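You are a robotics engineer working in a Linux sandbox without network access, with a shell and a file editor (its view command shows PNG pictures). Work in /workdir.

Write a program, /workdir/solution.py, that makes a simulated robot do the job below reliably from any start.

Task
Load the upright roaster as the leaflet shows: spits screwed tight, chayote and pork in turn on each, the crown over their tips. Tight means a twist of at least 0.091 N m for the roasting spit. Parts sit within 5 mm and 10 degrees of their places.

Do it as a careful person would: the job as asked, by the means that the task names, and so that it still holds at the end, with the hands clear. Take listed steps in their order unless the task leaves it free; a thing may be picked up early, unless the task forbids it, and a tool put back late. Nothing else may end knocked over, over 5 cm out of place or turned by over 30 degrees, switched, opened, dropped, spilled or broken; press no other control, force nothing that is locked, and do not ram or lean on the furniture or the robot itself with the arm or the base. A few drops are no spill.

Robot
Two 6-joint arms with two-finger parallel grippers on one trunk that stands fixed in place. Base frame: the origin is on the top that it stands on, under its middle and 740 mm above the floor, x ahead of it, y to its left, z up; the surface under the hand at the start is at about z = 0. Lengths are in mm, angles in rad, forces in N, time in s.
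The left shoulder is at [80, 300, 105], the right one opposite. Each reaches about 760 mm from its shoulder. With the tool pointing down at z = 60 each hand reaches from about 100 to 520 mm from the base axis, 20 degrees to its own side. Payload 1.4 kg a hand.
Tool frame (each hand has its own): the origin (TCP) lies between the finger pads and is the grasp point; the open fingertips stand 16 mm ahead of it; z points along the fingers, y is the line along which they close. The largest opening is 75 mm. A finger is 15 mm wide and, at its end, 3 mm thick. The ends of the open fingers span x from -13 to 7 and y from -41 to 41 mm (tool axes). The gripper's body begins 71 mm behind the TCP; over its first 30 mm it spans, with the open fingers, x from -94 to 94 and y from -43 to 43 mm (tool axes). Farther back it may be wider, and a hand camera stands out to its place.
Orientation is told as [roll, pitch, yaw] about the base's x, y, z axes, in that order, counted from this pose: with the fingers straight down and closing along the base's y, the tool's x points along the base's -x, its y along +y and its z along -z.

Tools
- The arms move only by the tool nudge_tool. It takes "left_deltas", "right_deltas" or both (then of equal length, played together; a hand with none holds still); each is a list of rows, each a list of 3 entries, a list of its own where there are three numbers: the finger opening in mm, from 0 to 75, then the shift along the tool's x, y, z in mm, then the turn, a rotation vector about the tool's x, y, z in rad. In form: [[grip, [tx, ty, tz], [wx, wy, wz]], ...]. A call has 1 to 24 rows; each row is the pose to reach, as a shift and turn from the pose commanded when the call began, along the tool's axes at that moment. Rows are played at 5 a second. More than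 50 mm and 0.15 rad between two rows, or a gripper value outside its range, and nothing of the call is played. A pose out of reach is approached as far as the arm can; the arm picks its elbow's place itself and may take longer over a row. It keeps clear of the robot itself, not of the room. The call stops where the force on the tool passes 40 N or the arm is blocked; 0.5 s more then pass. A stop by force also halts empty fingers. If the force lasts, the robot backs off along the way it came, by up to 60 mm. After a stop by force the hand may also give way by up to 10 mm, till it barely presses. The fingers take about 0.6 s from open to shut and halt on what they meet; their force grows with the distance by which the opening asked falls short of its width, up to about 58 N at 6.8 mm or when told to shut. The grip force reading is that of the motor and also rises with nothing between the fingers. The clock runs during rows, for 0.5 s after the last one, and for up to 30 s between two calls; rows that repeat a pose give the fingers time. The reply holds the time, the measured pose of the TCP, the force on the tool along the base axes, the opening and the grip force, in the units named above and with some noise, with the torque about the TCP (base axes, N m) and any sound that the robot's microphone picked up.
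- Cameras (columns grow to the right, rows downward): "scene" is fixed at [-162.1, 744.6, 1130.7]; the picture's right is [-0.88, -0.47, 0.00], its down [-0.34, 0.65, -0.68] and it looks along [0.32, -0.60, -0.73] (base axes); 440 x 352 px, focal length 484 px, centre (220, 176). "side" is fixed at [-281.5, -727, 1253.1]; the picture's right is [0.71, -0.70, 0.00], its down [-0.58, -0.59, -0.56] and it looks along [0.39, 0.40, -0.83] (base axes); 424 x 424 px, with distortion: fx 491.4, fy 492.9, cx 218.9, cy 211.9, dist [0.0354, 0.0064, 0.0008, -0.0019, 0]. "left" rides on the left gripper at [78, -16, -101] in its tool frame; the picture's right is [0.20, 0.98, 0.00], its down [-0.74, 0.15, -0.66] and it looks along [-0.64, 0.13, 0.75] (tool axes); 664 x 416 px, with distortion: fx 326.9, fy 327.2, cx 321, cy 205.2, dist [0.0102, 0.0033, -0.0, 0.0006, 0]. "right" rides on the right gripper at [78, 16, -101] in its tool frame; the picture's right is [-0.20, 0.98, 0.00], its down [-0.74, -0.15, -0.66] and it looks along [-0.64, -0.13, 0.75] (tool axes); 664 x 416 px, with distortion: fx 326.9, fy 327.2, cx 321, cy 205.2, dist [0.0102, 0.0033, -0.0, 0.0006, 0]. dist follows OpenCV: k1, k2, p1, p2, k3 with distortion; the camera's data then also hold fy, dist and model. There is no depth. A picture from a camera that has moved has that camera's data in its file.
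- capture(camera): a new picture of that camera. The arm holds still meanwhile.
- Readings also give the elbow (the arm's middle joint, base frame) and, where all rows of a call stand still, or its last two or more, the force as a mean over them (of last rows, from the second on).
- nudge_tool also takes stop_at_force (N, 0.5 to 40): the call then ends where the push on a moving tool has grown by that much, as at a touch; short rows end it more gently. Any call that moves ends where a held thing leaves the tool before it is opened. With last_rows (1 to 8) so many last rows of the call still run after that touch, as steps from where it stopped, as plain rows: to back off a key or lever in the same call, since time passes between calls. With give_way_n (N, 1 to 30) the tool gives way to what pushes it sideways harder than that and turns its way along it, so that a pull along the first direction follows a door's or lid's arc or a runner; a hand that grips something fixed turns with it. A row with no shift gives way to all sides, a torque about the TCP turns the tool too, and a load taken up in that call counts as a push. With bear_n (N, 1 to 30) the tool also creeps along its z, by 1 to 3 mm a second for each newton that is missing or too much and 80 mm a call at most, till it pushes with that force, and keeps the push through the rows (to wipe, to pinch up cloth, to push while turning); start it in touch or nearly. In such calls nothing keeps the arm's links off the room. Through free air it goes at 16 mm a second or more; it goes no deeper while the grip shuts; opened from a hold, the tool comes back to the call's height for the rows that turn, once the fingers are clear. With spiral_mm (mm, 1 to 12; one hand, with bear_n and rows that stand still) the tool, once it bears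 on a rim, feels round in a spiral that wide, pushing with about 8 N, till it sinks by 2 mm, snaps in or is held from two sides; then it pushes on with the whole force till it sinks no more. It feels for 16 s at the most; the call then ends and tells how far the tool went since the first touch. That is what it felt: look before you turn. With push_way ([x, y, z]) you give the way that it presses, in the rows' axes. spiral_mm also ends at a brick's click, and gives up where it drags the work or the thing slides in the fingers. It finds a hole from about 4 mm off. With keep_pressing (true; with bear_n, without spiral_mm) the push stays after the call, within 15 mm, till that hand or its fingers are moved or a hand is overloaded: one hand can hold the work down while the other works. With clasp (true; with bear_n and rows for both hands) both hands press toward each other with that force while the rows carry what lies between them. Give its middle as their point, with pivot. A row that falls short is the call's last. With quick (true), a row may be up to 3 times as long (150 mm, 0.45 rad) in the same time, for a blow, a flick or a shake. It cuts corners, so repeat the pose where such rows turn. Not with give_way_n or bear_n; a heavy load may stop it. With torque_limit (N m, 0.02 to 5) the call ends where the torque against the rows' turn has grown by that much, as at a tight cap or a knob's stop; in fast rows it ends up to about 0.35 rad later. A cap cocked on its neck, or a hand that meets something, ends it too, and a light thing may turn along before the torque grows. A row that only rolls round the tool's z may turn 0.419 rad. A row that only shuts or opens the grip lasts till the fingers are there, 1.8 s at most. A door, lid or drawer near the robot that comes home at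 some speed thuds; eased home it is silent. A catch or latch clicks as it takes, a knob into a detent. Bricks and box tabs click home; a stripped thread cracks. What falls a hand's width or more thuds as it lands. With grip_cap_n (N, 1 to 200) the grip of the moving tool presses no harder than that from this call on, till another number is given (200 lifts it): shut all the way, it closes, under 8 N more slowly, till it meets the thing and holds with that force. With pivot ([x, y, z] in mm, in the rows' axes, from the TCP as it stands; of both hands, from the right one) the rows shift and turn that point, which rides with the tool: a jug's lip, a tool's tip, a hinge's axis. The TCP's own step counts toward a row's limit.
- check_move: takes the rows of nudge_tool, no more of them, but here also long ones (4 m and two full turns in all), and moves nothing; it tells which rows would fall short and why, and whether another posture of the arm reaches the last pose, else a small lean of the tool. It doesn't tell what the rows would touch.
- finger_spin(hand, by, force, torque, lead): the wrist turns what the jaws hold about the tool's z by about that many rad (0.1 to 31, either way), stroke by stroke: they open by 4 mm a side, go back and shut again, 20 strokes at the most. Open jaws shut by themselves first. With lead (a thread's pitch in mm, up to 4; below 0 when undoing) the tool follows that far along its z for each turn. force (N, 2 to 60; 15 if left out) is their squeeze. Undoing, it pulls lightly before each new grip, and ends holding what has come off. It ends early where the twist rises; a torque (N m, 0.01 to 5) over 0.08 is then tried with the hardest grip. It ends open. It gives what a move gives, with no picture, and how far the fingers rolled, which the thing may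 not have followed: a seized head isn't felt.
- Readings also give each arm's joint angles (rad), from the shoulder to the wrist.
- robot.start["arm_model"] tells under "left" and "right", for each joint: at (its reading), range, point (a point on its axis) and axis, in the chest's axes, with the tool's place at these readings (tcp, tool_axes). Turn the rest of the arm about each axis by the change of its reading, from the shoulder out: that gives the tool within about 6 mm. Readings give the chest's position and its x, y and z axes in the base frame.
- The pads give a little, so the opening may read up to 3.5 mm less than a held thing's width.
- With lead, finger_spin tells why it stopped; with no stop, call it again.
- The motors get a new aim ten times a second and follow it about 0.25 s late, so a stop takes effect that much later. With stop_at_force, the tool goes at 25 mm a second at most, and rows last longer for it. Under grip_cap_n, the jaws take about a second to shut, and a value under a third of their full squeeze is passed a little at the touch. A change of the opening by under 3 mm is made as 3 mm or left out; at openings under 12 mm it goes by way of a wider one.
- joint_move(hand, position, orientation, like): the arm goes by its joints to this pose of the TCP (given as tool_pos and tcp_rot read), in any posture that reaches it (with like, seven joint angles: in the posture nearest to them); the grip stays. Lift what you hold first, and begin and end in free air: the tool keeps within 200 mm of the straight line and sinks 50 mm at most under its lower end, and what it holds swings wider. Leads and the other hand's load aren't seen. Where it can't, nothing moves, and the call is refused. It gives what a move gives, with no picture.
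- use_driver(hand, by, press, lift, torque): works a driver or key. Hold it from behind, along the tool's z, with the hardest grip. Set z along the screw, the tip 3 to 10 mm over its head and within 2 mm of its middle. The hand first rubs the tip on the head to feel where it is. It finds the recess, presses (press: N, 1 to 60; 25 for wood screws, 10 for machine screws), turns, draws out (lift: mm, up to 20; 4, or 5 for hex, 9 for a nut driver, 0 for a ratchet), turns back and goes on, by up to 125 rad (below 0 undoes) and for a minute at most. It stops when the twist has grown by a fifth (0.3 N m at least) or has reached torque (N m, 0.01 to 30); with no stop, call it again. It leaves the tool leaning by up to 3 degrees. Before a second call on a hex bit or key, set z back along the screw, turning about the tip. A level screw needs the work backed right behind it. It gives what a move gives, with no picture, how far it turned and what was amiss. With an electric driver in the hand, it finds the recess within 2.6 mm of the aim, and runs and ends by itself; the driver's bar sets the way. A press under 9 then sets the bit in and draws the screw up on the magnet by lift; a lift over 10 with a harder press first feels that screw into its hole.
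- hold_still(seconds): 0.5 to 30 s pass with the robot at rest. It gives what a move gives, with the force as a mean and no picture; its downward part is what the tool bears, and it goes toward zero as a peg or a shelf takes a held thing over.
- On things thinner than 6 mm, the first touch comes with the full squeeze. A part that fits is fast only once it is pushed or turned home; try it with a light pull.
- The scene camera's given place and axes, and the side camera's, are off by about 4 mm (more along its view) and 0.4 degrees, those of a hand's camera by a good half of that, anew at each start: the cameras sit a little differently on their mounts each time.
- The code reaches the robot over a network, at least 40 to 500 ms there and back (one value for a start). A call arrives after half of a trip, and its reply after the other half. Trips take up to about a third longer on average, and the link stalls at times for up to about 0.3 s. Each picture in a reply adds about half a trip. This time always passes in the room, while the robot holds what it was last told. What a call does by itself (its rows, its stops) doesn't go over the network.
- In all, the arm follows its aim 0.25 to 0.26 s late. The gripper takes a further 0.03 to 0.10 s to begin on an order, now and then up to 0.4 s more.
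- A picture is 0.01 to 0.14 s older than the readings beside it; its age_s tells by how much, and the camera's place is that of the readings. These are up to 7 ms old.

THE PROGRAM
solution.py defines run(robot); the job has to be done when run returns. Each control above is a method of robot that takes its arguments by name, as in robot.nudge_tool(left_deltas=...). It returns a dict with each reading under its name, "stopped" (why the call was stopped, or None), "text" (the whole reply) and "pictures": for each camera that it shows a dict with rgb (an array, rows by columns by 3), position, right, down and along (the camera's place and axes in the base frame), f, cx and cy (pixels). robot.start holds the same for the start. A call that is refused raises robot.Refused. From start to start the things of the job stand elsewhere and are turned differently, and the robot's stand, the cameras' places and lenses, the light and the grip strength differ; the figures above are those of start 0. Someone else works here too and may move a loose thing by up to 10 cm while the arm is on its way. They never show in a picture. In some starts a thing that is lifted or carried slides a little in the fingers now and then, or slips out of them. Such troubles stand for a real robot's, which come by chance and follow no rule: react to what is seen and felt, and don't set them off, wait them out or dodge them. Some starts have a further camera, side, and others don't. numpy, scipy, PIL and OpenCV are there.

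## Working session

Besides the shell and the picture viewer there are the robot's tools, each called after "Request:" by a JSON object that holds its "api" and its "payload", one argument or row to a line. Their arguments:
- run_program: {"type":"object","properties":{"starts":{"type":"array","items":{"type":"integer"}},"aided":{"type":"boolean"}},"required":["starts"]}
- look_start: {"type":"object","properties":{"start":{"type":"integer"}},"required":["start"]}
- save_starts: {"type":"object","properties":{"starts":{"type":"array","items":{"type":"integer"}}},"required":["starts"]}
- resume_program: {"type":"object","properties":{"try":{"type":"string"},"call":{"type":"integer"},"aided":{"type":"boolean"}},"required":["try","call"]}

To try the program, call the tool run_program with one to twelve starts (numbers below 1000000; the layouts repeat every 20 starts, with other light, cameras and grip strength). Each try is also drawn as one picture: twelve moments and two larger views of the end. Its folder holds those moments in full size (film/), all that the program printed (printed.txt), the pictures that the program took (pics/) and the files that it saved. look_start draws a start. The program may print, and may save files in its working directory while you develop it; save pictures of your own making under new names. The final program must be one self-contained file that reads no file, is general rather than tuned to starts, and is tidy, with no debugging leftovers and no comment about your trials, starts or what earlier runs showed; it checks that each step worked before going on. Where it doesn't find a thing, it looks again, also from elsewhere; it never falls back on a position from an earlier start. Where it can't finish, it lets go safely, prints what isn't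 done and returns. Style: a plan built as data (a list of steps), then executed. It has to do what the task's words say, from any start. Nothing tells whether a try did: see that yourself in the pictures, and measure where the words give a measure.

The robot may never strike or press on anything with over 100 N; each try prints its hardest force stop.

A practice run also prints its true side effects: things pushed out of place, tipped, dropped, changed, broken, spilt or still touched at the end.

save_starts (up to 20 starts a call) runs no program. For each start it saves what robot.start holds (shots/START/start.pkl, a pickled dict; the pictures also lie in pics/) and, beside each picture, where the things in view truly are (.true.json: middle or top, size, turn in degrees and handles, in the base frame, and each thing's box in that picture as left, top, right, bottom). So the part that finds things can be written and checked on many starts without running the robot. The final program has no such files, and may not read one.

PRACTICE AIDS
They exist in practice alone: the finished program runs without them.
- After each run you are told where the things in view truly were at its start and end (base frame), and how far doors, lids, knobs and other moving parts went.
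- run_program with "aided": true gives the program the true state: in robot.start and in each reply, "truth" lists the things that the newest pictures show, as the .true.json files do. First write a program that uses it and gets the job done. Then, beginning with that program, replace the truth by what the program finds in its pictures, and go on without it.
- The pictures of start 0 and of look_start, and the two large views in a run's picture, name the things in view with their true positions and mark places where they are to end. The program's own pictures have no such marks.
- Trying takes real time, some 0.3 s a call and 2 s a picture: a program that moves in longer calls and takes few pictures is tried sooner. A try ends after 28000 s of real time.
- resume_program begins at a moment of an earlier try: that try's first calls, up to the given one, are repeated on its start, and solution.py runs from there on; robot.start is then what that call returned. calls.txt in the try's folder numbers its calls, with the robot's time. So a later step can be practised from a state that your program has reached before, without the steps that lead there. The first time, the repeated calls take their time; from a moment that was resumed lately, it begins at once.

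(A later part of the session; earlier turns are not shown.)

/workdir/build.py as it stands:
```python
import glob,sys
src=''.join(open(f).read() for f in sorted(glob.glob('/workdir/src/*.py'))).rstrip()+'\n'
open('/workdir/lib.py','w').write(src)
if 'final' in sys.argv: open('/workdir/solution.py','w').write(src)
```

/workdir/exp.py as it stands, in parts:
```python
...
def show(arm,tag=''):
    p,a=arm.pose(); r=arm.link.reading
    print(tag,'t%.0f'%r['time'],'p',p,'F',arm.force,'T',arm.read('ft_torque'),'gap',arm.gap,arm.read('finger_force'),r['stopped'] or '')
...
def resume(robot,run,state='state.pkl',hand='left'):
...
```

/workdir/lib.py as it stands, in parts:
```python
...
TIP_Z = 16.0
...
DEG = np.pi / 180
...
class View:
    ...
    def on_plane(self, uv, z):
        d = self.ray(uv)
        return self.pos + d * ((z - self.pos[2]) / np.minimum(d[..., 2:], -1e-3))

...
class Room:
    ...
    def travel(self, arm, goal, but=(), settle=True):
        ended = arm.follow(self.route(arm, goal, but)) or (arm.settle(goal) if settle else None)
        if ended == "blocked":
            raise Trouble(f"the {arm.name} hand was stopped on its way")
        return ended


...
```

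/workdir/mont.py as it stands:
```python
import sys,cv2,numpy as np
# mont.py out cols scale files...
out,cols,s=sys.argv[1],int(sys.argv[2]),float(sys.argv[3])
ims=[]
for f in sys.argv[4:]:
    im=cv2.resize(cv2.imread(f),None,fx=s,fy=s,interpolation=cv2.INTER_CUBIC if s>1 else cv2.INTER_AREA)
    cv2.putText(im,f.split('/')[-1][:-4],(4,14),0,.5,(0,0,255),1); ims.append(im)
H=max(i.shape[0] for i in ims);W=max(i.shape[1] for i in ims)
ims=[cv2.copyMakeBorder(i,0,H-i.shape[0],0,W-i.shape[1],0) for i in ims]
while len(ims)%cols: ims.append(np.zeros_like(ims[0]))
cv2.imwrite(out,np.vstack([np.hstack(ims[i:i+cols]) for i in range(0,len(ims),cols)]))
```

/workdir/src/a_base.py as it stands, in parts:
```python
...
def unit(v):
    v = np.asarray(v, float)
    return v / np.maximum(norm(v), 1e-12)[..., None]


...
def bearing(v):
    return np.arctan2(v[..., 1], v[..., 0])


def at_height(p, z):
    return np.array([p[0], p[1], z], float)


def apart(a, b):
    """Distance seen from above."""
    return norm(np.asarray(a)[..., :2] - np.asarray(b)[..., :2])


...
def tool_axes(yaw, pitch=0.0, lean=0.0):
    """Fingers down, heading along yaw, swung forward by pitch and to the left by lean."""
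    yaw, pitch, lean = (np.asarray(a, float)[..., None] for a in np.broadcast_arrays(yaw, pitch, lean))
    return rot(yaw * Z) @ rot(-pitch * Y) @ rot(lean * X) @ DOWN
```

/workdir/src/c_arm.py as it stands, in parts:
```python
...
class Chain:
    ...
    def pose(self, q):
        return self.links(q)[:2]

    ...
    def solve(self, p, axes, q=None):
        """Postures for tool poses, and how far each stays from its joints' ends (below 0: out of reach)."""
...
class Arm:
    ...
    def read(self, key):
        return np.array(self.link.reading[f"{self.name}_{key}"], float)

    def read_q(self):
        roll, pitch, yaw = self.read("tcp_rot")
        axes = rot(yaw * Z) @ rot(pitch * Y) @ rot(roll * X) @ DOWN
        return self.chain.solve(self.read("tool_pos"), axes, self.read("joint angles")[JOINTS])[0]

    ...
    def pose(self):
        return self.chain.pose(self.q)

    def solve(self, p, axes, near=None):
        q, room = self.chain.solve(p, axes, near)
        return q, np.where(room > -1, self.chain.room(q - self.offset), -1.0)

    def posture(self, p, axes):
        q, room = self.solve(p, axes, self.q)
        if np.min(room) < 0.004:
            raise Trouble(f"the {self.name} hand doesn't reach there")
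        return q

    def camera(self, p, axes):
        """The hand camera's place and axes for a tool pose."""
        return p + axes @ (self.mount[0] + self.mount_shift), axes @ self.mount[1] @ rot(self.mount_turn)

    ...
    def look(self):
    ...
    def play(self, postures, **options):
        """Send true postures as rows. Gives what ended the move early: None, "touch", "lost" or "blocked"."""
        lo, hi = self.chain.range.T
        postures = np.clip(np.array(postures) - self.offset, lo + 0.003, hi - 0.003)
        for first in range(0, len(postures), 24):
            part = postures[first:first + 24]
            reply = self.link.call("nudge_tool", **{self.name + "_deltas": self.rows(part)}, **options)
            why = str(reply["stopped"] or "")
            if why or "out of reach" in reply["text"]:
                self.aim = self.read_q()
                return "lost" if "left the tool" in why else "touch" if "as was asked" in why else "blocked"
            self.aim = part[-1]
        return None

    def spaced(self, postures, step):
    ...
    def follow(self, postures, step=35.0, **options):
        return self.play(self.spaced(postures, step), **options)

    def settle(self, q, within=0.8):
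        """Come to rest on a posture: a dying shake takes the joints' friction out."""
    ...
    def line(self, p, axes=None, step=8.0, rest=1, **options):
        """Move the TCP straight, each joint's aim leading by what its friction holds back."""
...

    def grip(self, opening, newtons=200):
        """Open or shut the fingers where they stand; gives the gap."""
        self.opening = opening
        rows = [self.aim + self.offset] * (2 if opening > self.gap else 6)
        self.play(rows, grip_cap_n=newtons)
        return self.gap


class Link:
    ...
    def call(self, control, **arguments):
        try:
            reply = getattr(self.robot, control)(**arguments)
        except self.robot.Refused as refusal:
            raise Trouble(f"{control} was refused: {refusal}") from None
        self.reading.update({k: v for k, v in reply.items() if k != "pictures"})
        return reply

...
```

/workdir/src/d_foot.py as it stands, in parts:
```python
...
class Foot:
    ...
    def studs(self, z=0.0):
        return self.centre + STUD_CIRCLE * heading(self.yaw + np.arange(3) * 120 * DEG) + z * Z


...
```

View /workdir/v/a.png

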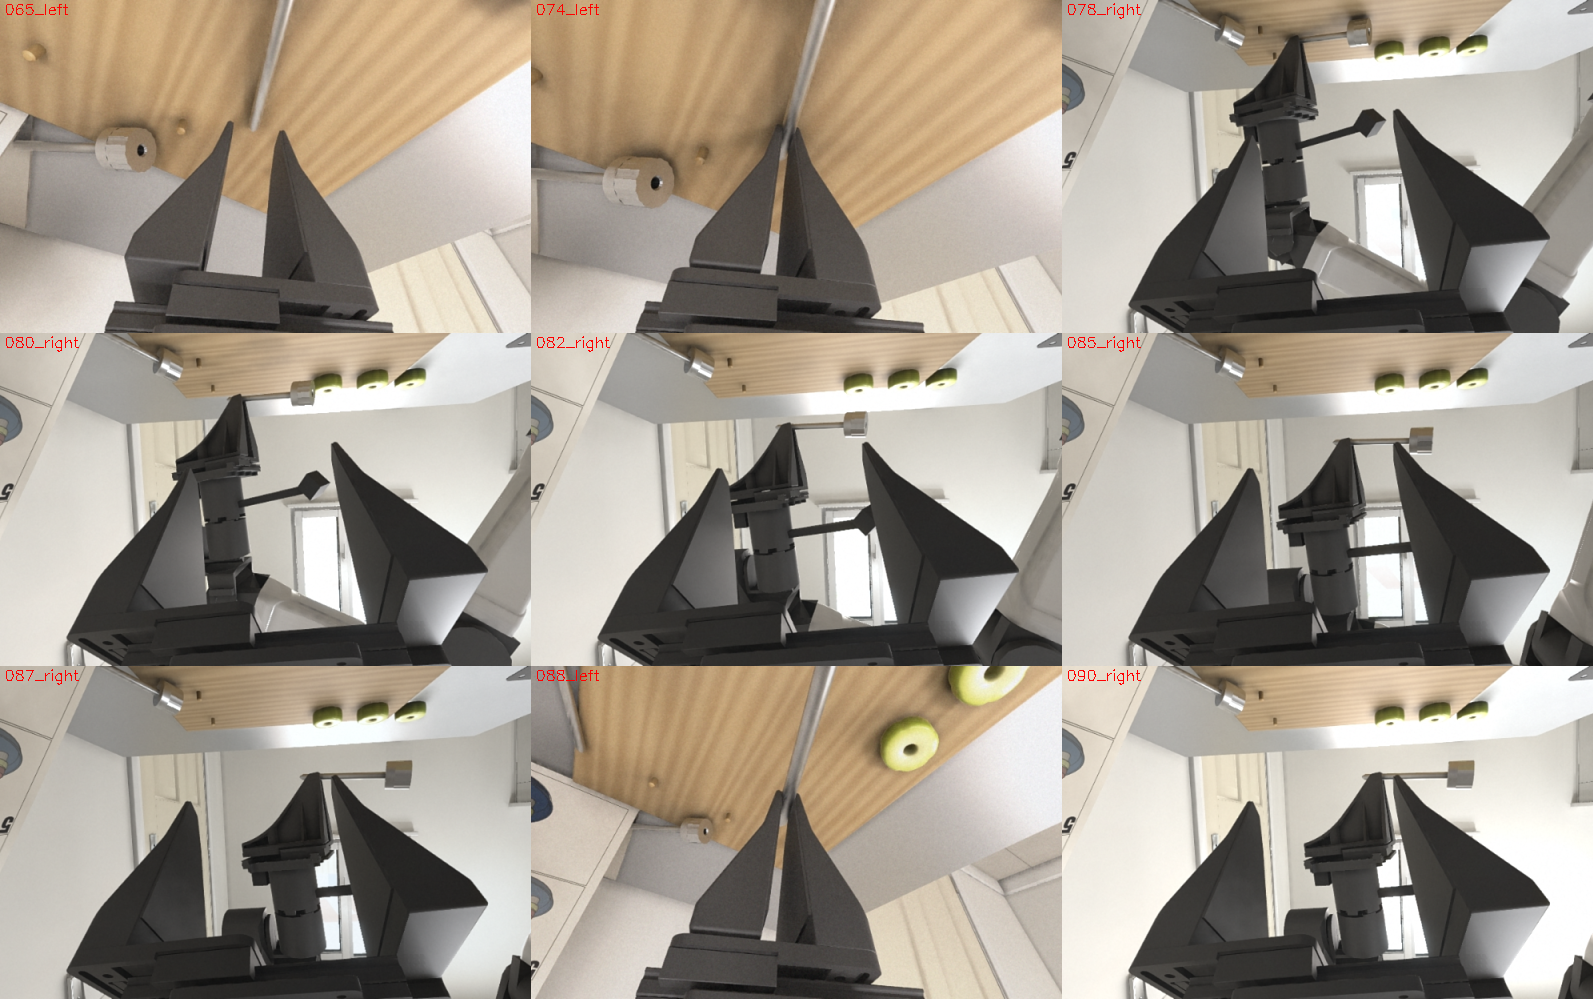

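```bash
cd /workdir && cat > solution.py <<'E'
import sys; sys.path.insert(0,'/workdir')
from exp import *
def watch(R,tgt,cam):
    rng=np.random.default_rng(0); n=4000
    a=tool_axes(rng.uniform(.8,2.2,n),rng.uniform(0,1.2,n),rng.uniform(-.3,.3,n)); cp,ca=R.camera(np.zeros(3),a)
    p=cam-cp; qq,rm=R.solve(p,a); sc=np.where((rm>.05)&(p[:,2]>100),(ca@unit([0,-.35,1]))@unit(tgt-cam),-1); i=sc.argmax()
    R.follow([qq[i]])
@guarded
def run(robot):
    link,L,R,room,L0=resume(robot,'008_start4')
    v=L.look()
    tip=v.on_plane([329,180],12.); base=v.on_plane([290,31],25.); d=unit(tip-base)
    g=tip-15*d; ax=tool_axes(bearing(d),5*DEG)
    def tcp(z): return at_height(g,z)-ax@[0,0,TIP_Z]
    L.grip(24); room.travel(L,L.posture(tcp(35),ax))
    L.settle(L.posture(tcp(16),ax))
    L.line(tcp(5),step=1.0,stop_at_force=4)
    L.line(L.pose()[0]+0.5*Z)
    p0=L.pose()[0]
    watch(R,at_height(g-30*d,70),np.array([400,50,170.]))
    for o in (6.2,6,5.8,5.6,5.4,5.2,5.0,4.5):
        L.grip(16); L.grip(o); show(L,o)
    for n in (3,6):
        L.grip(16); L.grip(0,n); show(L,'cap%d'%n)
    L.grip(16); L.grip(5.4); show(L)
    for k,t in enumerate((20,45,70,90)):
        p=p0+97*(np.sin(t*DEG)*Z-(1-np.cos(t*DEG))*unit(d*[1,1,0]))*[1,1,1.05]
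        print(L.line(p,step=6)); show(L,t); R.look()
    L.look()
E

```

```text
(no output)
```

Request:
{"api": "resume_program", "payload": {
  "try": "008_start4",
  "call": 43
}}

```text
start 4: the program ran to its end; ended at 162 s after 44 calls; force stops 0; side effects: roaster spit is still touched; picture: runs/010_start4/film.png
truly, at the start (base frame, mm): roaster foot middle [344.0, 55.0, 11.0], turned -90.0 degrees; chayote round middle [244.0, 430.0, 19.0], turned -90.0 degrees; pork round middle [262.0, -122.0, 19.0], turned -23.0 degrees; chayote round middle [307.0, 433.0, 19.0], turned 28.0 degrees; pork round middle [324.0, -160.0, 19.0], turned -90.0 degrees; chayote round middle [167.0, 191.0, 9.0], turned -58.0 degrees; pork round middle [189.0, -156.0, 15.0], turned -58.0 degrees; chayote round middle [148.0, 299.0, 9.0], turned -25.0 degrees; pork round middle [324.0, -240.0, 19.0], turned -90.0 degrees; chayote round middle [176.0, 460.0, 9.0], turned -155.0 degrees; pork round middle [184.0, -256.0, 14.0], turned -8.0 degrees; chayote round middle [256.0, 235.0, 19.0], turned -130.0 degrees; pork round middle [390.0, -333.0, 19.0], turned -123.0 degrees; roaster crown middle [422.0, -167.0, 25.0], turned -96.0 degrees; roasting spit middle [533.0, 296.0, 17.0], turned -1.0 degrees; roasting spit middle [400.0, 367.0, 20.0], turned 2.0 degrees
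truly, at the end (base frame, mm): roaster foot middle [344.0, 55.0, 11.0], turned -90.0 degrees; chayote round middle [244.0, 430.0, 19.0], turned -90.0 degrees; pork round middle [262.0, -122.0, 19.0], turned -23.0 degrees; chayote round middle [307.0, 433.0, 19.0], turned 28.0 degrees; pork round middle [324.0, -160.0, 19.0], turned -90.0 degrees; chayote round middle [167.0, 191.0, 9.0], turned -58.0 degrees; pork round middle [189.0, -156.0, 15.0], turned -58.0 degrees; chayote round middle [148.0, 299.0, 9.0], turned -25.0 degrees; pork round middle [324.0, -240.0, 19.0], turned -90.0 degrees; chayote round middle [176.0, 460.0, 9.0], turned -155.0 degrees; pork round middle [184.0, -256.0, 14.0], turned -8.0 degrees; chayote round middle [256.0, 235.0, 19.0], turned -130.0 degrees; pork round middle [390.0, -333.0, 19.0], turned -123.0 degrees; roaster crown middle [422.0, -167.0, 25.0], turned -96.0 degrees; roasting spit middle [533.0, 296.0, 17.0], turned -1.0 degrees; roasting spit middle [310.0, 333.0, 116.0], turned -45.0 degrees
6.2 t119 p [435.39 380.44  25.92] F [-0.2 -0.2  0.6] T [-0.01  0.    0.07] gap 6.8 2.6 
6 t123 p [435.39 380.24  25.82] F [-1.2  0.6  0.3] T [-0.02  0.02  0.  ] gap 6.5 4.9 
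5.8 t126 p [436.39 380.14  26.72] F [-3.4 -1.3 -0.1] T [-0.02 -0.07  0.  ] gap 6.5 6.9 
5.6 t129 p [436.3  380.64  26.72] F [-2.7  0.5 -0.6] T [ 0.   -0.05  0.02] gap 6.5 7.0 
5.4 t132 p [435.39 381.14  25.92] F [-0.1 -0.1 -0.2] T [ 0.02 -0.03  0.01] gap 6.5 7.7 
5.2 t135 p [435.39 381.04  25.92] F [ 0.8  0.5 -0.2] T [0.04 0.03 0.01] gap 6.5 7.0 
5.0 t139 p [435.49 380.84  26.02] F [-0.2 -0.4  0.6] T [ 0.02  0.   -0.01] gap 6.5 7.9 
4.5 t142 p [435.59 380.64  26.02] F [-0.1  0.2  0.2] T [ 0.   -0.03  0.03] gap 6.5 12.5 
cap3 t146 p [435.59 380.74  26.02] F [ 0.  -0.3 -0.9] T [ 0.01  0.   -0.02] gap 6.0 24.1 
cap6 t149 p [435.69 380.74  26.02] F [-1.4 -0.4  0.5] T [0.01 0.01 0.01] gap 6.0 28.5 
 t152 p [435.69 380.74  26.02] F [-0.2 -0.6 -0.2] T [ 0.   -0.01  0.02] gap 6.0 48.2 
None
20 t154 p [430.55 378.67  57.3 ] F [-0.1  0.3 -1.9] T [ 0.03 -0.07 -0.03] gap 5.7 48.4 
None
45 t157 p [409.99 370.85  96.38] F [ 3.1  1.4 -0.9] T [ 0.01 -0.08 -0.01] gap 5.7 48.6 
None
70 t160 p [376.07 357.75 118.05] F [2.6 0.9 0.2] T [ 0.05 -0.08 -0.02] gap 5.7 48.5 
None
90 t162 p [344.82 345.54 124.22] F [2.2 0.6 0. ] T [-0.02 -0.1  -0.05] gap 5.7 48.9
```

```bash
cd /workdir && cat > last.sh <<'E'
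#!/bin/bash
# last.sh N cols scale : montage of last N pics of newest run
d=$(ls -d /workdir/runs/* | tail -1); python3 /workdir/mont.py /workdir/v/a.png $2 $3 $(ls $d/pics/*.png | grep -v 000_ | tail -$1)
E
chmod +x last.sh; ./last.sh 5 3 0.7
```

```text
(no output)
```

View /workdir/v/a.png

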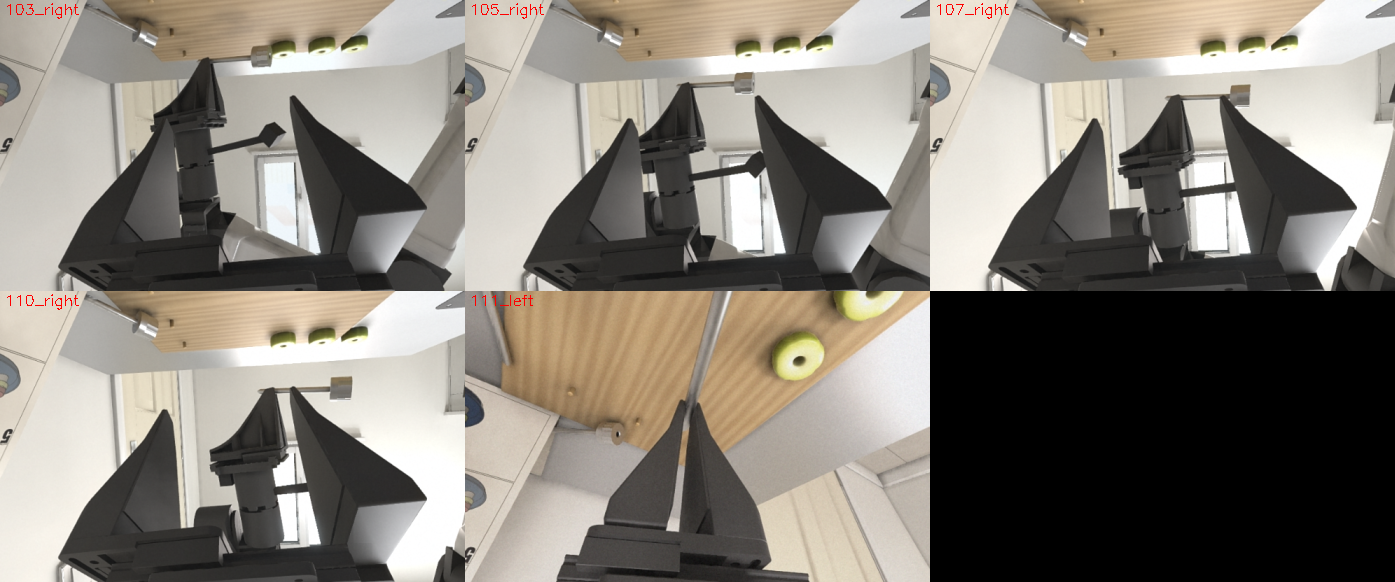

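```bash
cd /workdir && python3 - <<'E'
import pickle
L=pickle.load(open('runs/010_start4/log.pkl','rb'))
for n,k,o in L[-32:-6]:
    if n=='nudge_tool' and 'left_deltas' in k: print(len(k['left_deltas']),k['left_deltas'][-1][0],{a:b for a,b in k.items() if a!='left_deltas'},o['time'],o['left_finger_gap'],o['left_finger_force'],o['stopped'])
print(L[-10][2]['text'])
E
```

```text
6 16.0 {'grip_cap_n': 200} 117.4 16.1 0.1 None
6 6.2 {'grip_cap_n': 200} 119.4 6.8 2.6 None
2 16.0 {'grip_cap_n': 200} 120.6 15.6 0.1 None
6 6.0 {'grip_cap_n': 200} 122.6 6.5 4.9 None
2 16.0 {'grip_cap_n': 200} 123.9 15.6 0.0 None
6 5.8 {'grip_cap_n': 200} 125.9 6.5 6.9 None
2 16.0 {'grip_cap_n': 200} 127.1 15.6 0.1 None
6 5.6 {'grip_cap_n': 200} 129.1 6.5 7.0 None
2 16.0 {'grip_cap_n': 200} 130.4 15.6 0.0 None
6 5.4 {'grip_cap_n': 200} 132.4 6.5 7.7 None
2 16.0 {'grip_cap_n': 200} 133.4 15.6 0.0 None
6 5.2 {'grip_cap_n': 200} 135.4 6.5 7.0 None
2 16.0 {'grip_cap_n': 200} 136.7 15.6 0.0 None
6 5.0 {'grip_cap_n': 200} 138.7 6.5 7.9 None
2 16.0 {'grip_cap_n': 200} 139.7 16.4 0.1 None
6 4.5 {'grip_cap_n': 200} 141.9 6.5 12.5 None
2 16.0 {'grip_cap_n': 200} 143.2 16.4 0.0 None
6 0.0 {'grip_cap_n': 3} 145.6 6.0 24.1 None
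2 16.0 {'grip_cap_n': 200} 146.6 16.1 0.0 None
6 0.0 {'grip_cap_n': 6} 149.0 6.0 28.5 None
2 16.0 {'grip_cap_n': 200} 150.2 16.1 0.0 None
6 5.4 {'grip_cap_n': 200} 152.5 6.0 48.2 None
7 5.4 {} 154.5 5.7 48.4 None
9 5.4 {} 157.1 5.7 48.6 None
time: 152.5
left_tool_pos: [435.1, 382.1, 26.7]
left_tcp_rot: [0.0, -0.083, 0.375]
left_wrist_force: [-0.2, -0.6, -0.2]
left_mean force: [-0.11, -0.32, 0.24]
left_ft_torque: [0.0, -0.01, 0.02]
left_finger_gap: 6.0
left_finger_force: 48.2
left_joint angles: [-0.227, 0.567, 0.0, 1.475, 1.016, 1.585, 0.148]
left_elbow: [218.0, 335.9, 328.1]
right_tool_pos: [402.6, 170.9, 159.4]
right_tcp_rot: [-0.213, -0.862, 1.826]
right_wrist_force: [-1.0, -0.6, 0.9]
right_mean force: [-0.84, -0.64, 0.13]
right_ft_torque: [-0.06, 0.02, -0.04]
right_finger_gap: 74.9
right_finger_force: 0.1
right_joint angles: [0.84, 0.761, 0.0, 0.824, 0.813, 1.044, -0.679]
right_elbow: [195.1, -150.0, 295.9]
left joints allow a turn about the tool's z of: [2.269, -1.92]
chest position: [-0.0, 0.0, 105.0]
chest axes: [[1.0, 0.0, 0.0], [0.0, 1.0, 0.0], [0.0, 0.0, 1.0]]
```

```bash
cd /workdir && python3 - <<'E'
s=open('solution.py').read()
i=s.index("    for o in (6.2"); j=s.index("    for k,t in")
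s=s[:i]+"""    def G(o,n=6,**k):
        L.opening=o; L.play([L.aim+L.offset]*n,**k); print((o,k.get('grip_cap_n'),L.gap,float(L.read('finger_force'))),end=' ')
    for o in (5.4,5.4,5.4): G(16,2); G(o)
    G(16,2); G(0,grip_cap_n=4); G(16,2); G(5.4); G(16,2); G(5.4);  G(16,2); G(0); G(16,2,grip_cap_n=200); G(5.4); G(16,2); G(5.4); G(16,2); G(5.4)
    print()
"""+s[j:]
open('solution.py','w').write(s)
E
```

```text
(no output)
```

Request:
{"api": "resume_program", "payload": {
  "try": "008_start4",
  "call": 43
}}

```text
start 4: the program ran to its end; ended at 159 s after 42 calls; force stops 0; side effects: roaster spit is still touched; picture: runs/011_start4/film.png
truly, at the start (base frame, mm): roaster foot middle [344.0, 55.0, 11.0], turned -90.0 degrees; chayote round middle [244.0, 430.0, 19.0], turned -90.0 degrees; pork round middle [262.0, -122.0, 19.0], turned -23.0 degrees; chayote round middle [307.0, 433.0, 19.0], turned 28.0 degrees; pork round middle [324.0, -160.0, 19.0], turned -90.0 degrees; chayote round middle [167.0, 191.0, 9.0], turned -58.0 degrees; pork round middle [189.0, -156.0, 15.0], turned -58.0 degrees; chayote round middle [148.0, 299.0, 9.0], turned -25.0 degrees; pork round middle [324.0, -240.0, 19.0], turned -90.0 degrees; chayote round middle [176.0, 460.0, 9.0], turned -155.0 degrees; pork round middle [184.0, -256.0, 14.0], turned -8.0 degrees; chayote round middle [256.0, 235.0, 19.0], turned -130.0 degrees; pork round middle [390.0, -333.0, 19.0], turned -123.0 degrees; roaster crown middle [422.0, -167.0, 25.0], turned -96.0 degrees; roasting spit middle [533.0, 296.0, 17.0], turned -1.0 degrees; roasting spit middle [400.0, 367.0, 20.0], turned 2.0 degrees
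truly, at the end (base frame, mm): roaster foot middle [344.0, 55.0, 11.0], turned -90.0 degrees; chayote round middle [244.0, 430.0, 19.0], turned -90.0 degrees; pork round middle [262.0, -122.0, 19.0], turned -23.0 degrees; chayote round middle [307.0, 433.0, 19.0], turned 28.0 degrees; pork round middle [324.0, -160.0, 19.0], turned -90.0 degrees; chayote round middle [167.0, 191.0, 9.0], turned -58.0 degrees; pork round middle [189.0, -156.0, 15.0], turned -58.0 degrees; chayote round middle [148.0, 299.0, 9.0], turned -25.0 degrees; pork round middle [324.0, -240.0, 19.0], turned -90.0 degrees; chayote round middle [176.0, 460.0, 9.0], turned -155.0 degrees; pork round middle [184.0, -256.0, 14.0], turned -8.0 degrees; chayote round middle [256.0, 235.0, 19.0], turned -130.0 degrees; pork round middle [390.0, -333.0, 19.0], turned -123.0 degrees; roaster crown middle [422.0, -167.0, 25.0], turned -96.0 degrees; roasting spit middle [533.0, 296.0, 17.0], turned -1.0 degrees; roasting spit middle [314.0, 333.0, 120.0], turned -57.0 degrees
(16, None, 16.1, 0.0) (5.4, None, 5.7, 44.3) (16, None, 15.9, 0.1) (5.4, None, 6.5, 8.4) (16, None, 16.6, 0.1) (5.4, None, 6.5, 7.4) (16, None, 15.6, 0.1) (0, 4, 6.5, 5.6) (16, None, 16.6, 0.1) (5.4, None, 6.2, 19.6) (16, None, 16.4, 0.0) (5.4, None, 6.0, 25.5) (16, None, 16.1, 0.0) (0, None, 6.0, 29.8) (16, 200, 16.1, 0.1) (5.4, None, 6.0, 49.5) (16, None, 15.9, 0.0) (5.4, None, 5.7, 50.9) (16, None, 15.9, 0.1) (5.4, None, 5.7, 49.5) 
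None
20 t151 p [431.46 378.57  58.4 ] F [ 0.1  0.1 -2.1] T [ 0.04 -0.08 -0.05] gap 5.7 49.3 
None
45 t154 p [410.7  369.34  95.97] F [ 1.  -0.5 -2.7] T [ 0.02 -0.09 -0.03] gap 5.7 49.4 
None
70 t156 p [377.18 356.15 119.84] F [3.4 1.  0.2] T [ 0.02 -0.09 -0.03] gap 5.7 49.6 
None
90 t159 p [346.03 344.54 126.31] F [2.6 0.7 0.5] T [ 0.01 -0.08 -0.03] gap 5.7 49.1
```

```bash
cd /workdir && ./last.sh 5 3 0.7
```

```text
(no output)
```

View /workdir/v/a.png

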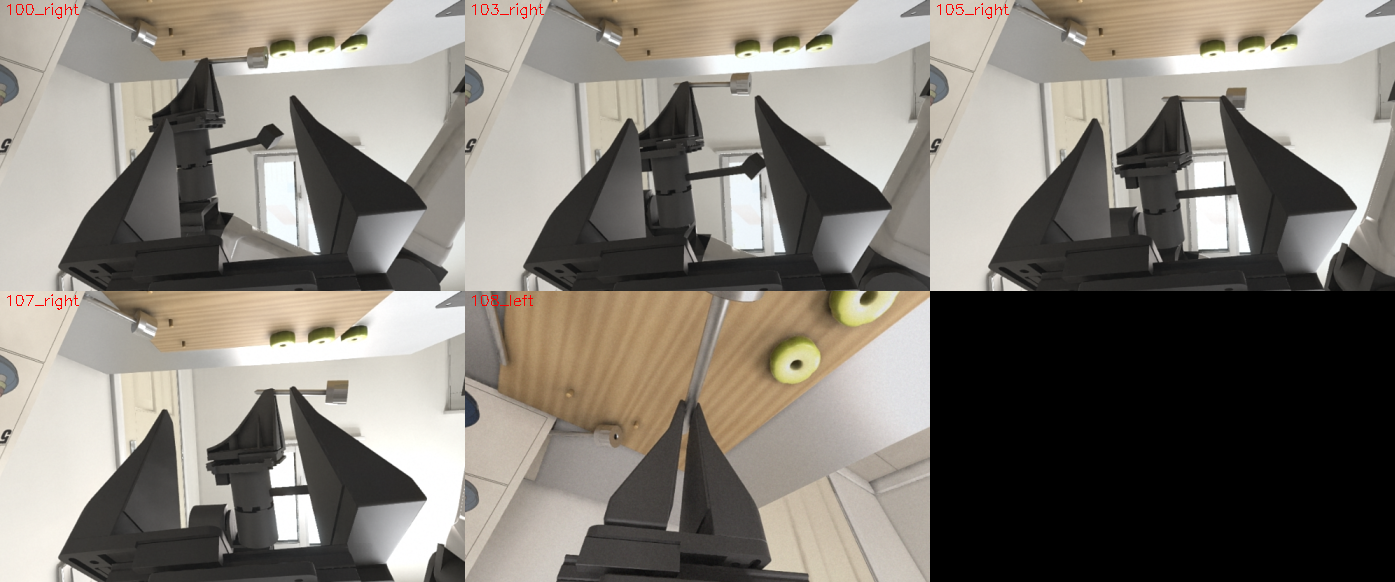

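```bash
cd /workdir && python3 - <<'E'
s=open('solution.py').read()
i=s.index("    def G(o"); j=s.index("    for k,t in")
s=s[:i]+"""    def G(seq,**k):
        r=link.call('nudge_tool',left_deltas=[[o,[0,0,0],[0,0,0]] for o in seq],**k); L.opening=seq[-1]
        return L.gap,float(L.read('finger_force'))
    for name,seq,k in (('B',[12,12,8.8,8.8,5.6,5.6,5.6],{}),('D',[12,9,9,5.9,5.9,5.9],{}),('E',[12,9.3,9.3,6.2,6.2,6.2],{}),('F',[12,8.4,8.4,5.3,5.3,5.3],{}),('C',[0]*6,dict(grip_cap_n=4)),('G',[12,12,8.8,8.8,5.6,5.6,5.6],dict(grip_cap_n=4))):
        out=[]
        for _ in range(7):
            G([16,16],grip_cap_n=200); out.append(G(seq,**k))
        print(name,out)
    for _ in range(10):
        G([16,16],grip_cap_n=200); o=G([12,12,8.8,8.8,5.6,5.6,5.6])
        if o[1]<9: break
    print(o)
"""+s[j:]
open('solution.py','w').write(s)
E
```

```text
(no output)
```

Request:
{"api": "resume_program", "payload": {
  "try": "008_start4",
  "call": 43
}}

```text
start 4: the program ran to its end; ended at 283 s after 116 calls; force stops 0; side effects: roaster spit is still touched; picture: runs/012_start4/film.png
truly, at the start (base frame, mm): roaster foot middle [344.0, 55.0, 11.0], turned -90.0 degrees; chayote round middle [244.0, 430.0, 19.0], turned -90.0 degrees; pork round middle [262.0, -122.0, 19.0], turned -23.0 degrees; chayote round middle [307.0, 433.0, 19.0], turned 28.0 degrees; pork round middle [324.0, -160.0, 19.0], turned -90.0 degrees; chayote round middle [167.0, 191.0, 9.0], turned -58.0 degrees; pork round middle [189.0, -156.0, 15.0], turned -58.0 degrees; chayote round middle [148.0, 299.0, 9.0], turned -25.0 degrees; pork round middle [324.0, -240.0, 19.0], turned -90.0 degrees; chayote round middle [176.0, 460.0, 9.0], turned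 -155.0 degrees; pork round middle [184.0, -256.0, 14.0], turned -8.0 degrees; chayote round middle [256.0, 235.0, 19.0], turned -130.0 degrees; pork round middle [390.0, -333.0, 19.0], turned -123.0 degrees; roaster crown middle [422.0, -167.0, 25.0], turned -96.0 degrees; roasting spit middle [533.0, 296.0, 17.0], turned -1.0 degrees; roasting spit middle [400.0, 367.0, 20.0], turned 2.0 degrees
truly, at the end (base frame, mm): roaster foot middle [344.0, 55.0, 11.0], turned -90.0 degrees; chayote round middle [244.0, 430.0, 19.0], turned -90.0 degrees; pork round middle [262.0, -122.0, 19.0], turned -23.0 degrees; chayote round middle [307.0, 433.0, 19.0], turned 28.0 degrees; pork round middle [324.0, -160.0, 19.0], turned -90.0 degrees; chayote round middle [167.0, 191.0, 9.0], turned -58.0 degrees; pork round middle [189.0, -156.0, 15.0], turned -58.0 degrees; chayote round middle [148.0, 299.0, 9.0], turned -25.0 degrees; pork round middle [324.0, -240.0, 19.0], turned -90.0 degrees; chayote round middle [176.0, 460.0, 9.0], turned -155.0 degrees; pork round middle [184.0, -256.0, 14.0], turned -8.0 degrees; chayote round middle [256.0, 235.0, 19.0], turned -130.0 degrees; pork round middle [390.0, -333.0, 19.0], turned -123.0 degrees; roaster crown middle [422.0, -167.0, 25.0], turned -96.0 degrees; roasting spit middle [533.0, 296.0, 17.0], turned -1.0 degrees; roasting spit middle [344.0, 343.0, 72.0], turned -146.0 degrees
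B [(6.0, 42.7), (6.5, 7.8), (6.5, 7.2), (6.5, 7.9), (6.5, 7.6), (6.5, 7.7), (6.5, 7.5)]
D [(6.5, 7.5), (6.5, 7.4), (6.5, 7.6), (6.5, 6.9), (6.5, 6.9), (6.5, 7.4), (6.5, 6.7)]
E [(7.3, 0.1), (7.3, 0.1), (6.0, 43.3), (6.5, 6.3), (6.5, 7.0), (7.3, 0.0), (6.0, 42.7)]
F [(6.5, 9.0), (6.5, 8.2), (6.5, 7.5), (6.5, 9.8), (6.5, 8.5), (6.5, 8.0), (6.5, 7.4)]
C [(6.5, 5.9), (6.2, 18.7), (6.5, 5.9), (6.2, 19.9), (6.0, 27.1), (6.0, 30.6), (6.0, 31.0)]
G [(6.0, 30.2), (6.0, 31.0), (6.0, 31.0), (6.0, 30.9), (6.0, 30.7), (6.0, 31.5), (6.0, 31.2)]
(6.8, 5.2)
None
20 t276 p [430.76 377.67  60.7 ] F [-0.2  0.2 -1. ] T [ 0.01 -0.07 -0.04] gap 6.8 5.4 
None
45 t278 p [410.7  370.04  95.47] F [ 0.5  0.  -1.8] T [ 0.   -0.04 -0.01] gap 6.8 5.8 
None
70 t281 p [377.58 356.35 120.74] F [ 1.   0.5 -0.3] T [ 0.   -0.05 -0.02] gap 6.8 5.1 
None
90 t283 p [345.33 343.84 126.81] F [2.3 0.7 0.3] T [ 0.    0.02 -0.07] gap 6.8 5.2
```

```bash
cd /workdir && ./last.sh 5 3 0.7
```

```text
(no output)
```

View /workdir/v/a.png

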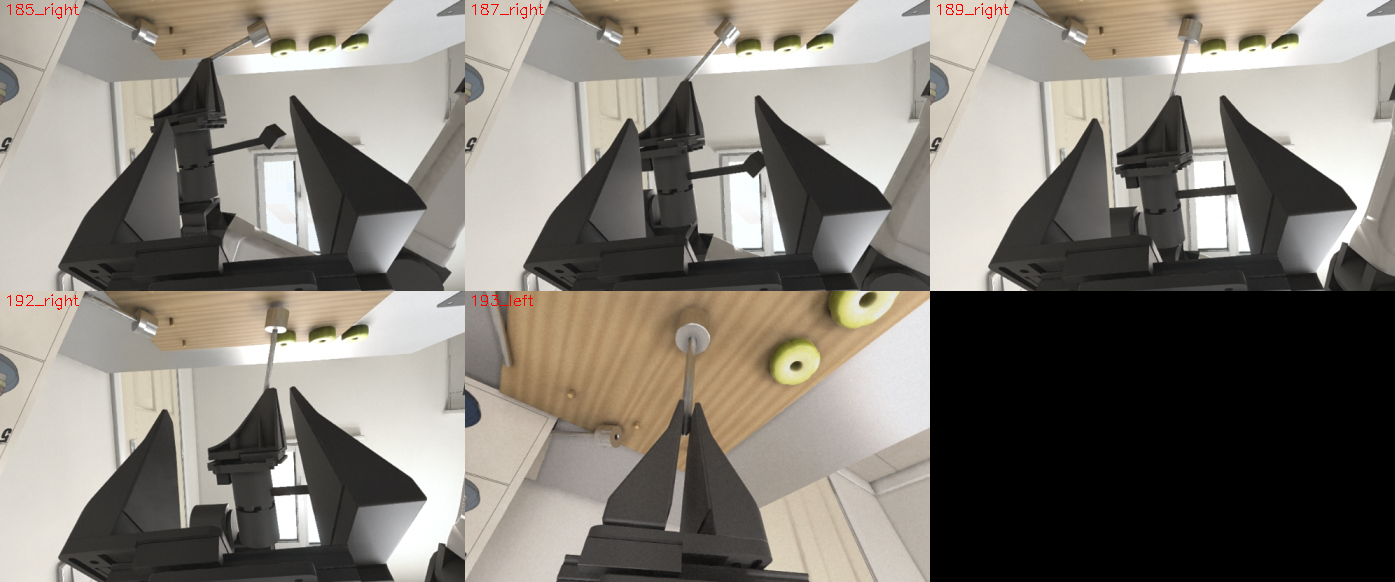

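```bash
cd /workdir
python3 - <<'E'
s=open('src/c_arm.py').read()
s=s.replace('''    def grip(self, opening''','''    def rest(self):
        """Make the pose that the hand has reached its command."""
        self.link.call("joint_move", hand=self.name, position=self.read("tool_pos").tolist(),
                       orientation=self.read("tcp_rot").tolist(), like=self.read("joint angles").tolist())
        self.aim = self.read_q()

    def grip(self, opening''')
s=s.replace('''        self.link.call("joint_move", hand=self.name, position=self.read("tool_pos").tolist(),
                       orientation=self.read("tcp_rot").tolist(), like=self.read("joint angles").tolist())
        self.aim = self.read_q()
''','''        aim = self.read_q()
        self.link.call("joint_move", hand=self.name, position=self.read("tool_pos").tolist(),
                       orientation=self.read("tcp_rot").tolist(), like=self.read("joint angles").tolist())
        self.aim = aim
''')
open('src/c_arm.py','w').write(s)
E
python3 build.py; tail -3 runs/012_start4/calls.txt
cat >> exp.py <<'E'
def watch(R,tgt,cam,yaw=(.8,2.2)):
    rng=np.random.default_rng(0); n=4000
    a=tool_axes(rng.uniform(*yaw,n),rng.uniform(0,1.2,n),rng.uniform(-.3,.3,n)); cp,ca=R.camera(np.zeros(3),a)
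    p=cam-cp; qq,rm=R.solve(p,a); sc=np.where((rm>.05)&(p[:,2]>70),(ca@unit([0,-.35,1]))@unit(tgt-cam),-1); i=sc.argmax()
    R.follow([qq[i]])
E
cat > solution.py <<'E'
import sys; sys.path.insert(0,'/workdir')
from exp import *
@guarded
def run(robot):
    link,L,R,room,L0=resume(robot,'008_start4')
    L.opening=5.6; L.rest(); R.rest(); show(L); R.look()
    p,ax=L.pose()
    print(L.line(p-14*Z,step=2)); show(L,'down'); R.look()
    L.grip(24); v=L.look(); R.look()
    tr=[t for t in link.reading['truth'] if 'spit' in t['name']]; print(tr)
    s=np.array([t for t in tr if t['tilt']<10][0]['centre'])
    ax=tool_axes(bearing(-ax[:,0]))
    p=at_height(L.pose()[0]+L.pose()[1]@[0,0,12],10+88)
    L.line(p,ax,step=4); L.settle(L.posture(p,ax)); L.look(); L.grip(0); show(L,'regrip')
    L.line(p+25*Z,step=5); L.look(); R.look()
    watch(R,at_height(room.foot.centre,40),np.array([330,-170,170.]))
    st=room.foot.studs(); print(st); s=st[np.argmin(apart(st,L.chain.base))]
    ax=tool_axes(bearing(s-L.chain.base))
    q=L.posture(at_height(s,88+30),ax); L.follow([q]); L.settle(q); show(L,'over'); L.look(); R.look()
    pickle.dump((L.offset,L.mount_shift,L.mount_turn,L.gain,room.foot,L.aim,R.aim),open('state.pkl','wb'))
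    robot.log[0]=L0[0]
E

```

```text
157 283.0 s nudge_tool
158 283.1 s capture
159 283.3 s capture
```

Request:
{"api": "resume_program", "payload": {
  "try": "012_start4",
  "call": 157,
  "aided": true
}}

```text
start 4: the program ran to its end; ended at 313 s after 23 calls; force stops 0; side effects: none; picture: runs/013_start4/film.png
truly, at the start (base frame, mm): roaster foot middle [344.0, 55.0, 11.0], turned -90.0 degrees; chayote round middle [244.0, 430.0, 19.0], turned -90.0 degrees; pork round middle [262.0, -122.0, 19.0], turned -23.0 degrees; chayote round middle [307.0, 433.0, 19.0], turned 28.0 degrees; pork round middle [324.0, -160.0, 19.0], turned -90.0 degrees; chayote round middle [167.0, 191.0, 9.0], turned -58.0 degrees; pork round middle [189.0, -156.0, 15.0], turned -58.0 degrees; chayote round middle [148.0, 299.0, 9.0], turned -25.0 degrees; pork round middle [324.0, -240.0, 19.0], turned -90.0 degrees; chayote round middle [176.0, 460.0, 9.0], turned -155.0 degrees; pork round middle [184.0, -256.0, 14.0], turned -8.0 degrees; chayote round middle [256.0, 235.0, 19.0], turned -130.0 degrees; pork round middle [390.0, -333.0, 19.0], turned -123.0 degrees; roaster crown middle [422.0, -167.0, 25.0], turned -96.0 degrees; roasting spit middle [533.0, 296.0, 17.0], turned -1.0 degrees; roasting spit middle [400.0, 367.0, 20.0], turned 2.0 degrees
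truly, at the end (base frame, mm): roaster foot middle [344.0, 55.0, 11.0], turned -90.0 degrees; chayote round middle [244.0, 430.0, 19.0], turned -90.0 degrees; pork round middle [262.0, -122.0, 19.0], turned -23.0 degrees; chayote round middle [307.0, 433.0, 19.0], turned 28.0 degrees; pork round middle [324.0, -160.0, 19.0], turned -90.0 degrees; chayote round middle [167.0, 191.0, 9.0], turned -58.0 degrees; pork round middle [189.0, -156.0, 15.0], turned -58.0 degrees; chayote round middle [148.0, 299.0, 9.0], turned -25.0 degrees; pork round middle [324.0, -240.0, 19.0], turned -90.0 degrees; chayote round middle [176.0, 460.0, 9.0], turned -155.0 degrees; pork round middle [184.0, -256.0, 14.0], turned -8.0 degrees; chayote round middle [256.0, 235.0, 19.0], turned -130.0 degrees; pork round middle [390.0, -333.0, 19.0], turned -123.0 degrees; roaster crown middle [422.0, -167.0, 25.0], turned -96.0 degrees; roasting spit middle [533.0, 296.0, 17.0], turned -1.0 degrees; roasting spit middle [332.0, 337.0, 66.0], turned -145.0 degrees
 t285 p [345.33 343.64 126.41] F [ 0.7 -0.3 -1. ] T [-0.02 -0.01 -0.01] gap 6.8 4.8 
None
down t287 p [345.39 343.33 113.21] F [1.2 0.7 5.3] T [-0.01  0.01 -0.02] gap 7.0 6.2 
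[{'name': 'roasting spit', 'centre': [533.0, 296.0, 17.0], 'size': [28.0, 28.0, 112.0], 'yaw': -1.0, 'tilt': 101, 'foot_top_z': [-11.0, 44.0]}, {'name': 'roasting spit', 'centre': [332.0, 337.0, 66.0], 'size': [28.0, 28.0, 112.0], 'yaw': -145.0, 'tilt': 0, 'foot_top_z': [10.0, 122.0]}]
regrip t298 p [346.04 344.13  97.28] F [-1.6  0.6 -0.9] T [-0.02 -0.01  0.  ] gap 0.0 40.0 
[[397.7   53.86   0.  ]
 [319.46  98.48   0.  ]
 [319.94   8.41   0.  ]]
over t312 p [319.86  98.02 119.01] F [-3.1  1.5 -1.3] T [ 0.    0.03 -0.02] gap 0.0 40.2
```

```bash
cd /workdir && ./last.sh 9 3 0.8; tail -3 $(ls -d runs/* | tail -1)/calls.txt
```

```text
178 312.4 s nudge_tool
179 312.6 s capture
180 312.7 s capture
```

View /workdir/v/a.png

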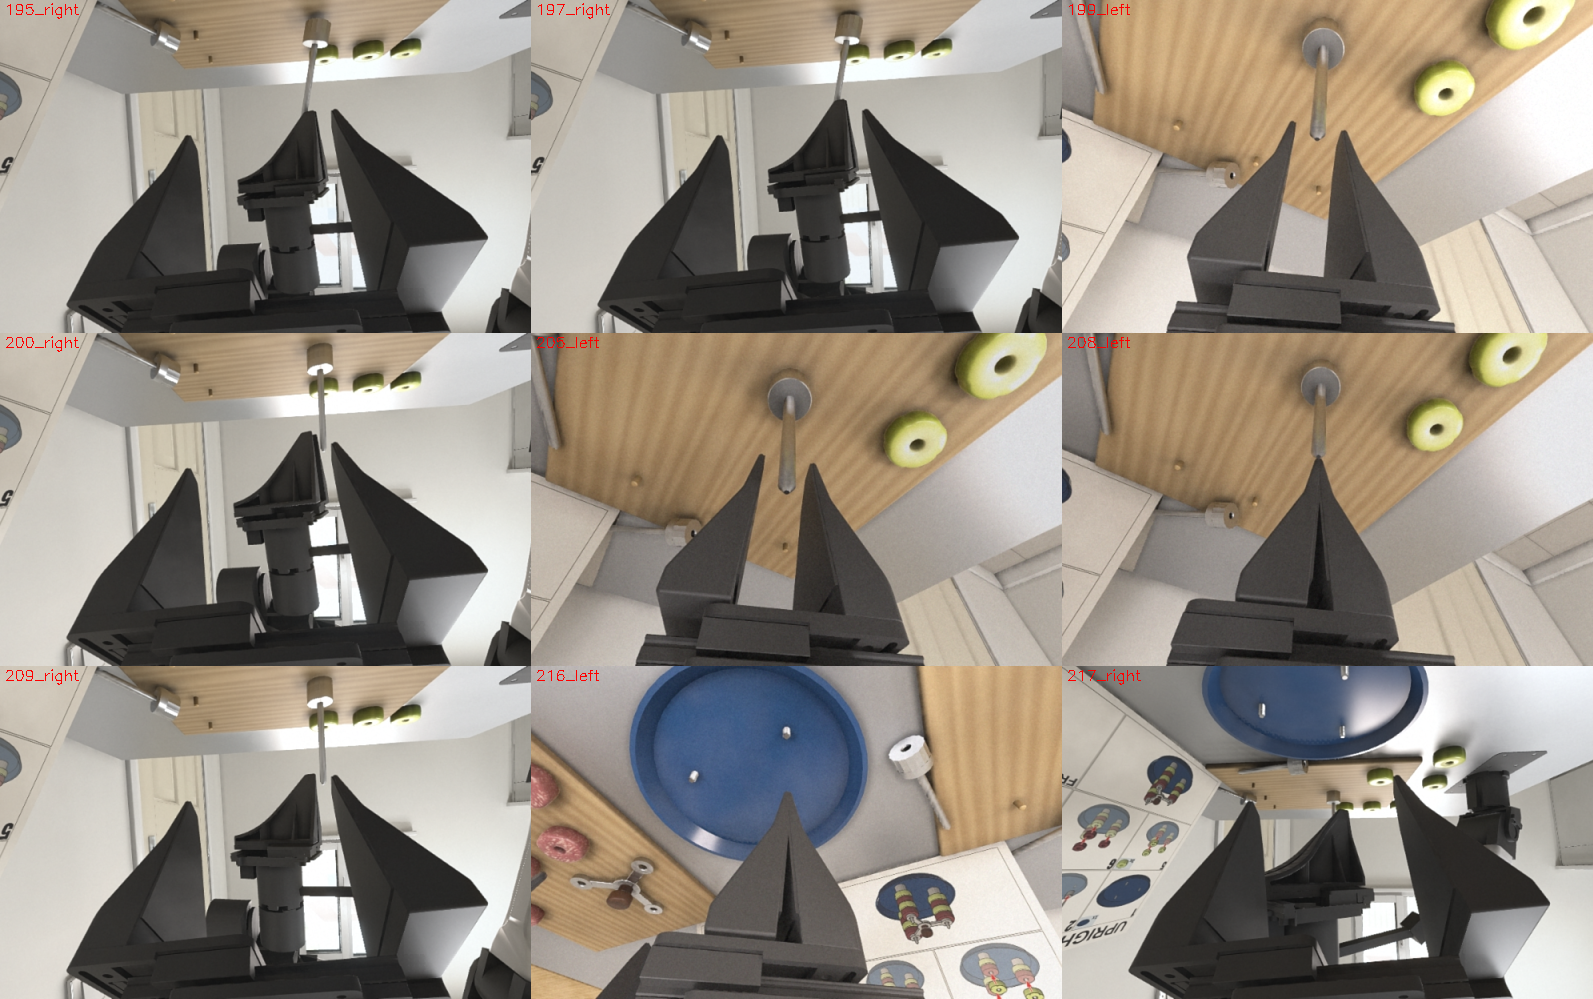

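```bash
cd /workdir && sed -i 's/p=at_height(L.pose()\[0\]+L.pose()\[1\]@\[0,0,12\],10+88)/print(v.on_plane([323,60],32)); p=at_height(s+[1.5,-1.5,0],10+88)/' solution.py
```

```text
(no output)
```

Request:
{"api": "resume_program", "payload": {
  "try": "012_start4",
  "call": 157,
  "aided": true
}}

```text
start 4: the program ran to its end; ended at 316 s after 24 calls; force stops 0; side effects: roaster spit is still touched; picture: runs/014_start4/film.png
truly, at the start (base frame, mm): roaster foot middle [344.0, 55.0, 11.0], turned -90.0 degrees; chayote round middle [244.0, 430.0, 19.0], turned -90.0 degrees; pork round middle [262.0, -122.0, 19.0], turned -23.0 degrees; chayote round middle [307.0, 433.0, 19.0], turned 28.0 degrees; pork round middle [324.0, -160.0, 19.0], turned -90.0 degrees; chayote round middle [167.0, 191.0, 9.0], turned -58.0 degrees; pork round middle [189.0, -156.0, 15.0], turned -58.0 degrees; chayote round middle [148.0, 299.0, 9.0], turned -25.0 degrees; pork round middle [324.0, -240.0, 19.0], turned -90.0 degrees; chayote round middle [176.0, 460.0, 9.0], turned -155.0 degrees; pork round middle [184.0, -256.0, 14.0], turned -8.0 degrees; chayote round middle [256.0, 235.0, 19.0], turned -130.0 degrees; pork round middle [390.0, -333.0, 19.0], turned -123.0 degrees; roaster crown middle [422.0, -167.0, 25.0], turned -96.0 degrees; roasting spit middle [533.0, 296.0, 17.0], turned -1.0 degrees; roasting spit middle [400.0, 367.0, 20.0], turned 2.0 degrees
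truly, at the end (base frame, mm): roaster foot middle [344.0, 55.0, 11.0], turned -90.0 degrees; chayote round middle [244.0, 430.0, 19.0], turned -90.0 degrees; pork round middle [262.0, -122.0, 19.0], turned -23.0 degrees; chayote round middle [307.0, 433.0, 19.0], turned 28.0 degrees; pork round middle [324.0, -160.0, 19.0], turned -90.0 degrees; chayote round middle [167.0, 191.0, 9.0], turned -58.0 degrees; pork round middle [189.0, -156.0, 15.0], turned -58.0 degrees; chayote round middle [148.0, 299.0, 9.0], turned -25.0 degrees; pork round middle [324.0, -240.0, 19.0], turned -90.0 degrees; chayote round middle [176.0, 460.0, 9.0], turned -155.0 degrees; pork round middle [184.0, -256.0, 14.0], turned -8.0 degrees; chayote round middle [256.0, 235.0, 19.0], turned -130.0 degrees; pork round middle [390.0, -333.0, 19.0], turned -123.0 degrees; roaster crown middle [422.0, -167.0, 25.0], turned -96.0 degrees; roasting spit middle [533.0, 296.0, 17.0], turned -1.0 degrees; roasting spit middle [319.0, 101.0, 83.0], turned 155.0 degrees
 t285 p [345.23 343.64 126.41] F [ 0.7 -0.3 -1. ] T [-0.02 -0.01 -0.01] gap 6.8 4.8 
None
down t287 p [345.39 343.63 113.01] F [0.8 0.1 5.1] T [0.   0.01 0.  ] gap 6.8 6.1 
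[{'name': 'roasting spit', 'centre': [533.0, 296.0, 17.0], 'size': [28.0, 28.0, 112.0], 'yaw': -1.0, 'tilt': 101, 'foot_top_z': [-11.0, 44.0]}, {'name': 'roasting spit', 'centre': [332.0, 337.0, 66.0], 'size': [28.0, 28.0, 112.0], 'yaw': -145.0, 'tilt': 0, 'foot_top_z': [10.0, 122.0]}]
[330.62 334.94  32.  ]
regrip t301 p [332.71 335.76  97.47] F [-0.4  0.8  0.6] T [ 0.01 -0.01  0.03] gap 6.0 52.2 
[[397.7   53.86   0.  ]
 [319.46  98.48   0.  ]
 [319.94   8.41   0.  ]]
over t315 p [319.56  98.62 117.31] F [ 1.4 -0.9  0.8] T [-0.02  0.02 -0.05] gap 6.0 52.0
```

```bash
cd /workdir && ./last.sh 5 3 1; tail -3 $(ls -d runs/* | tail -1)/calls.txt
```

```text
179 315.0 s nudge_tool
180 315.1 s capture
181 315.4 s capture
```

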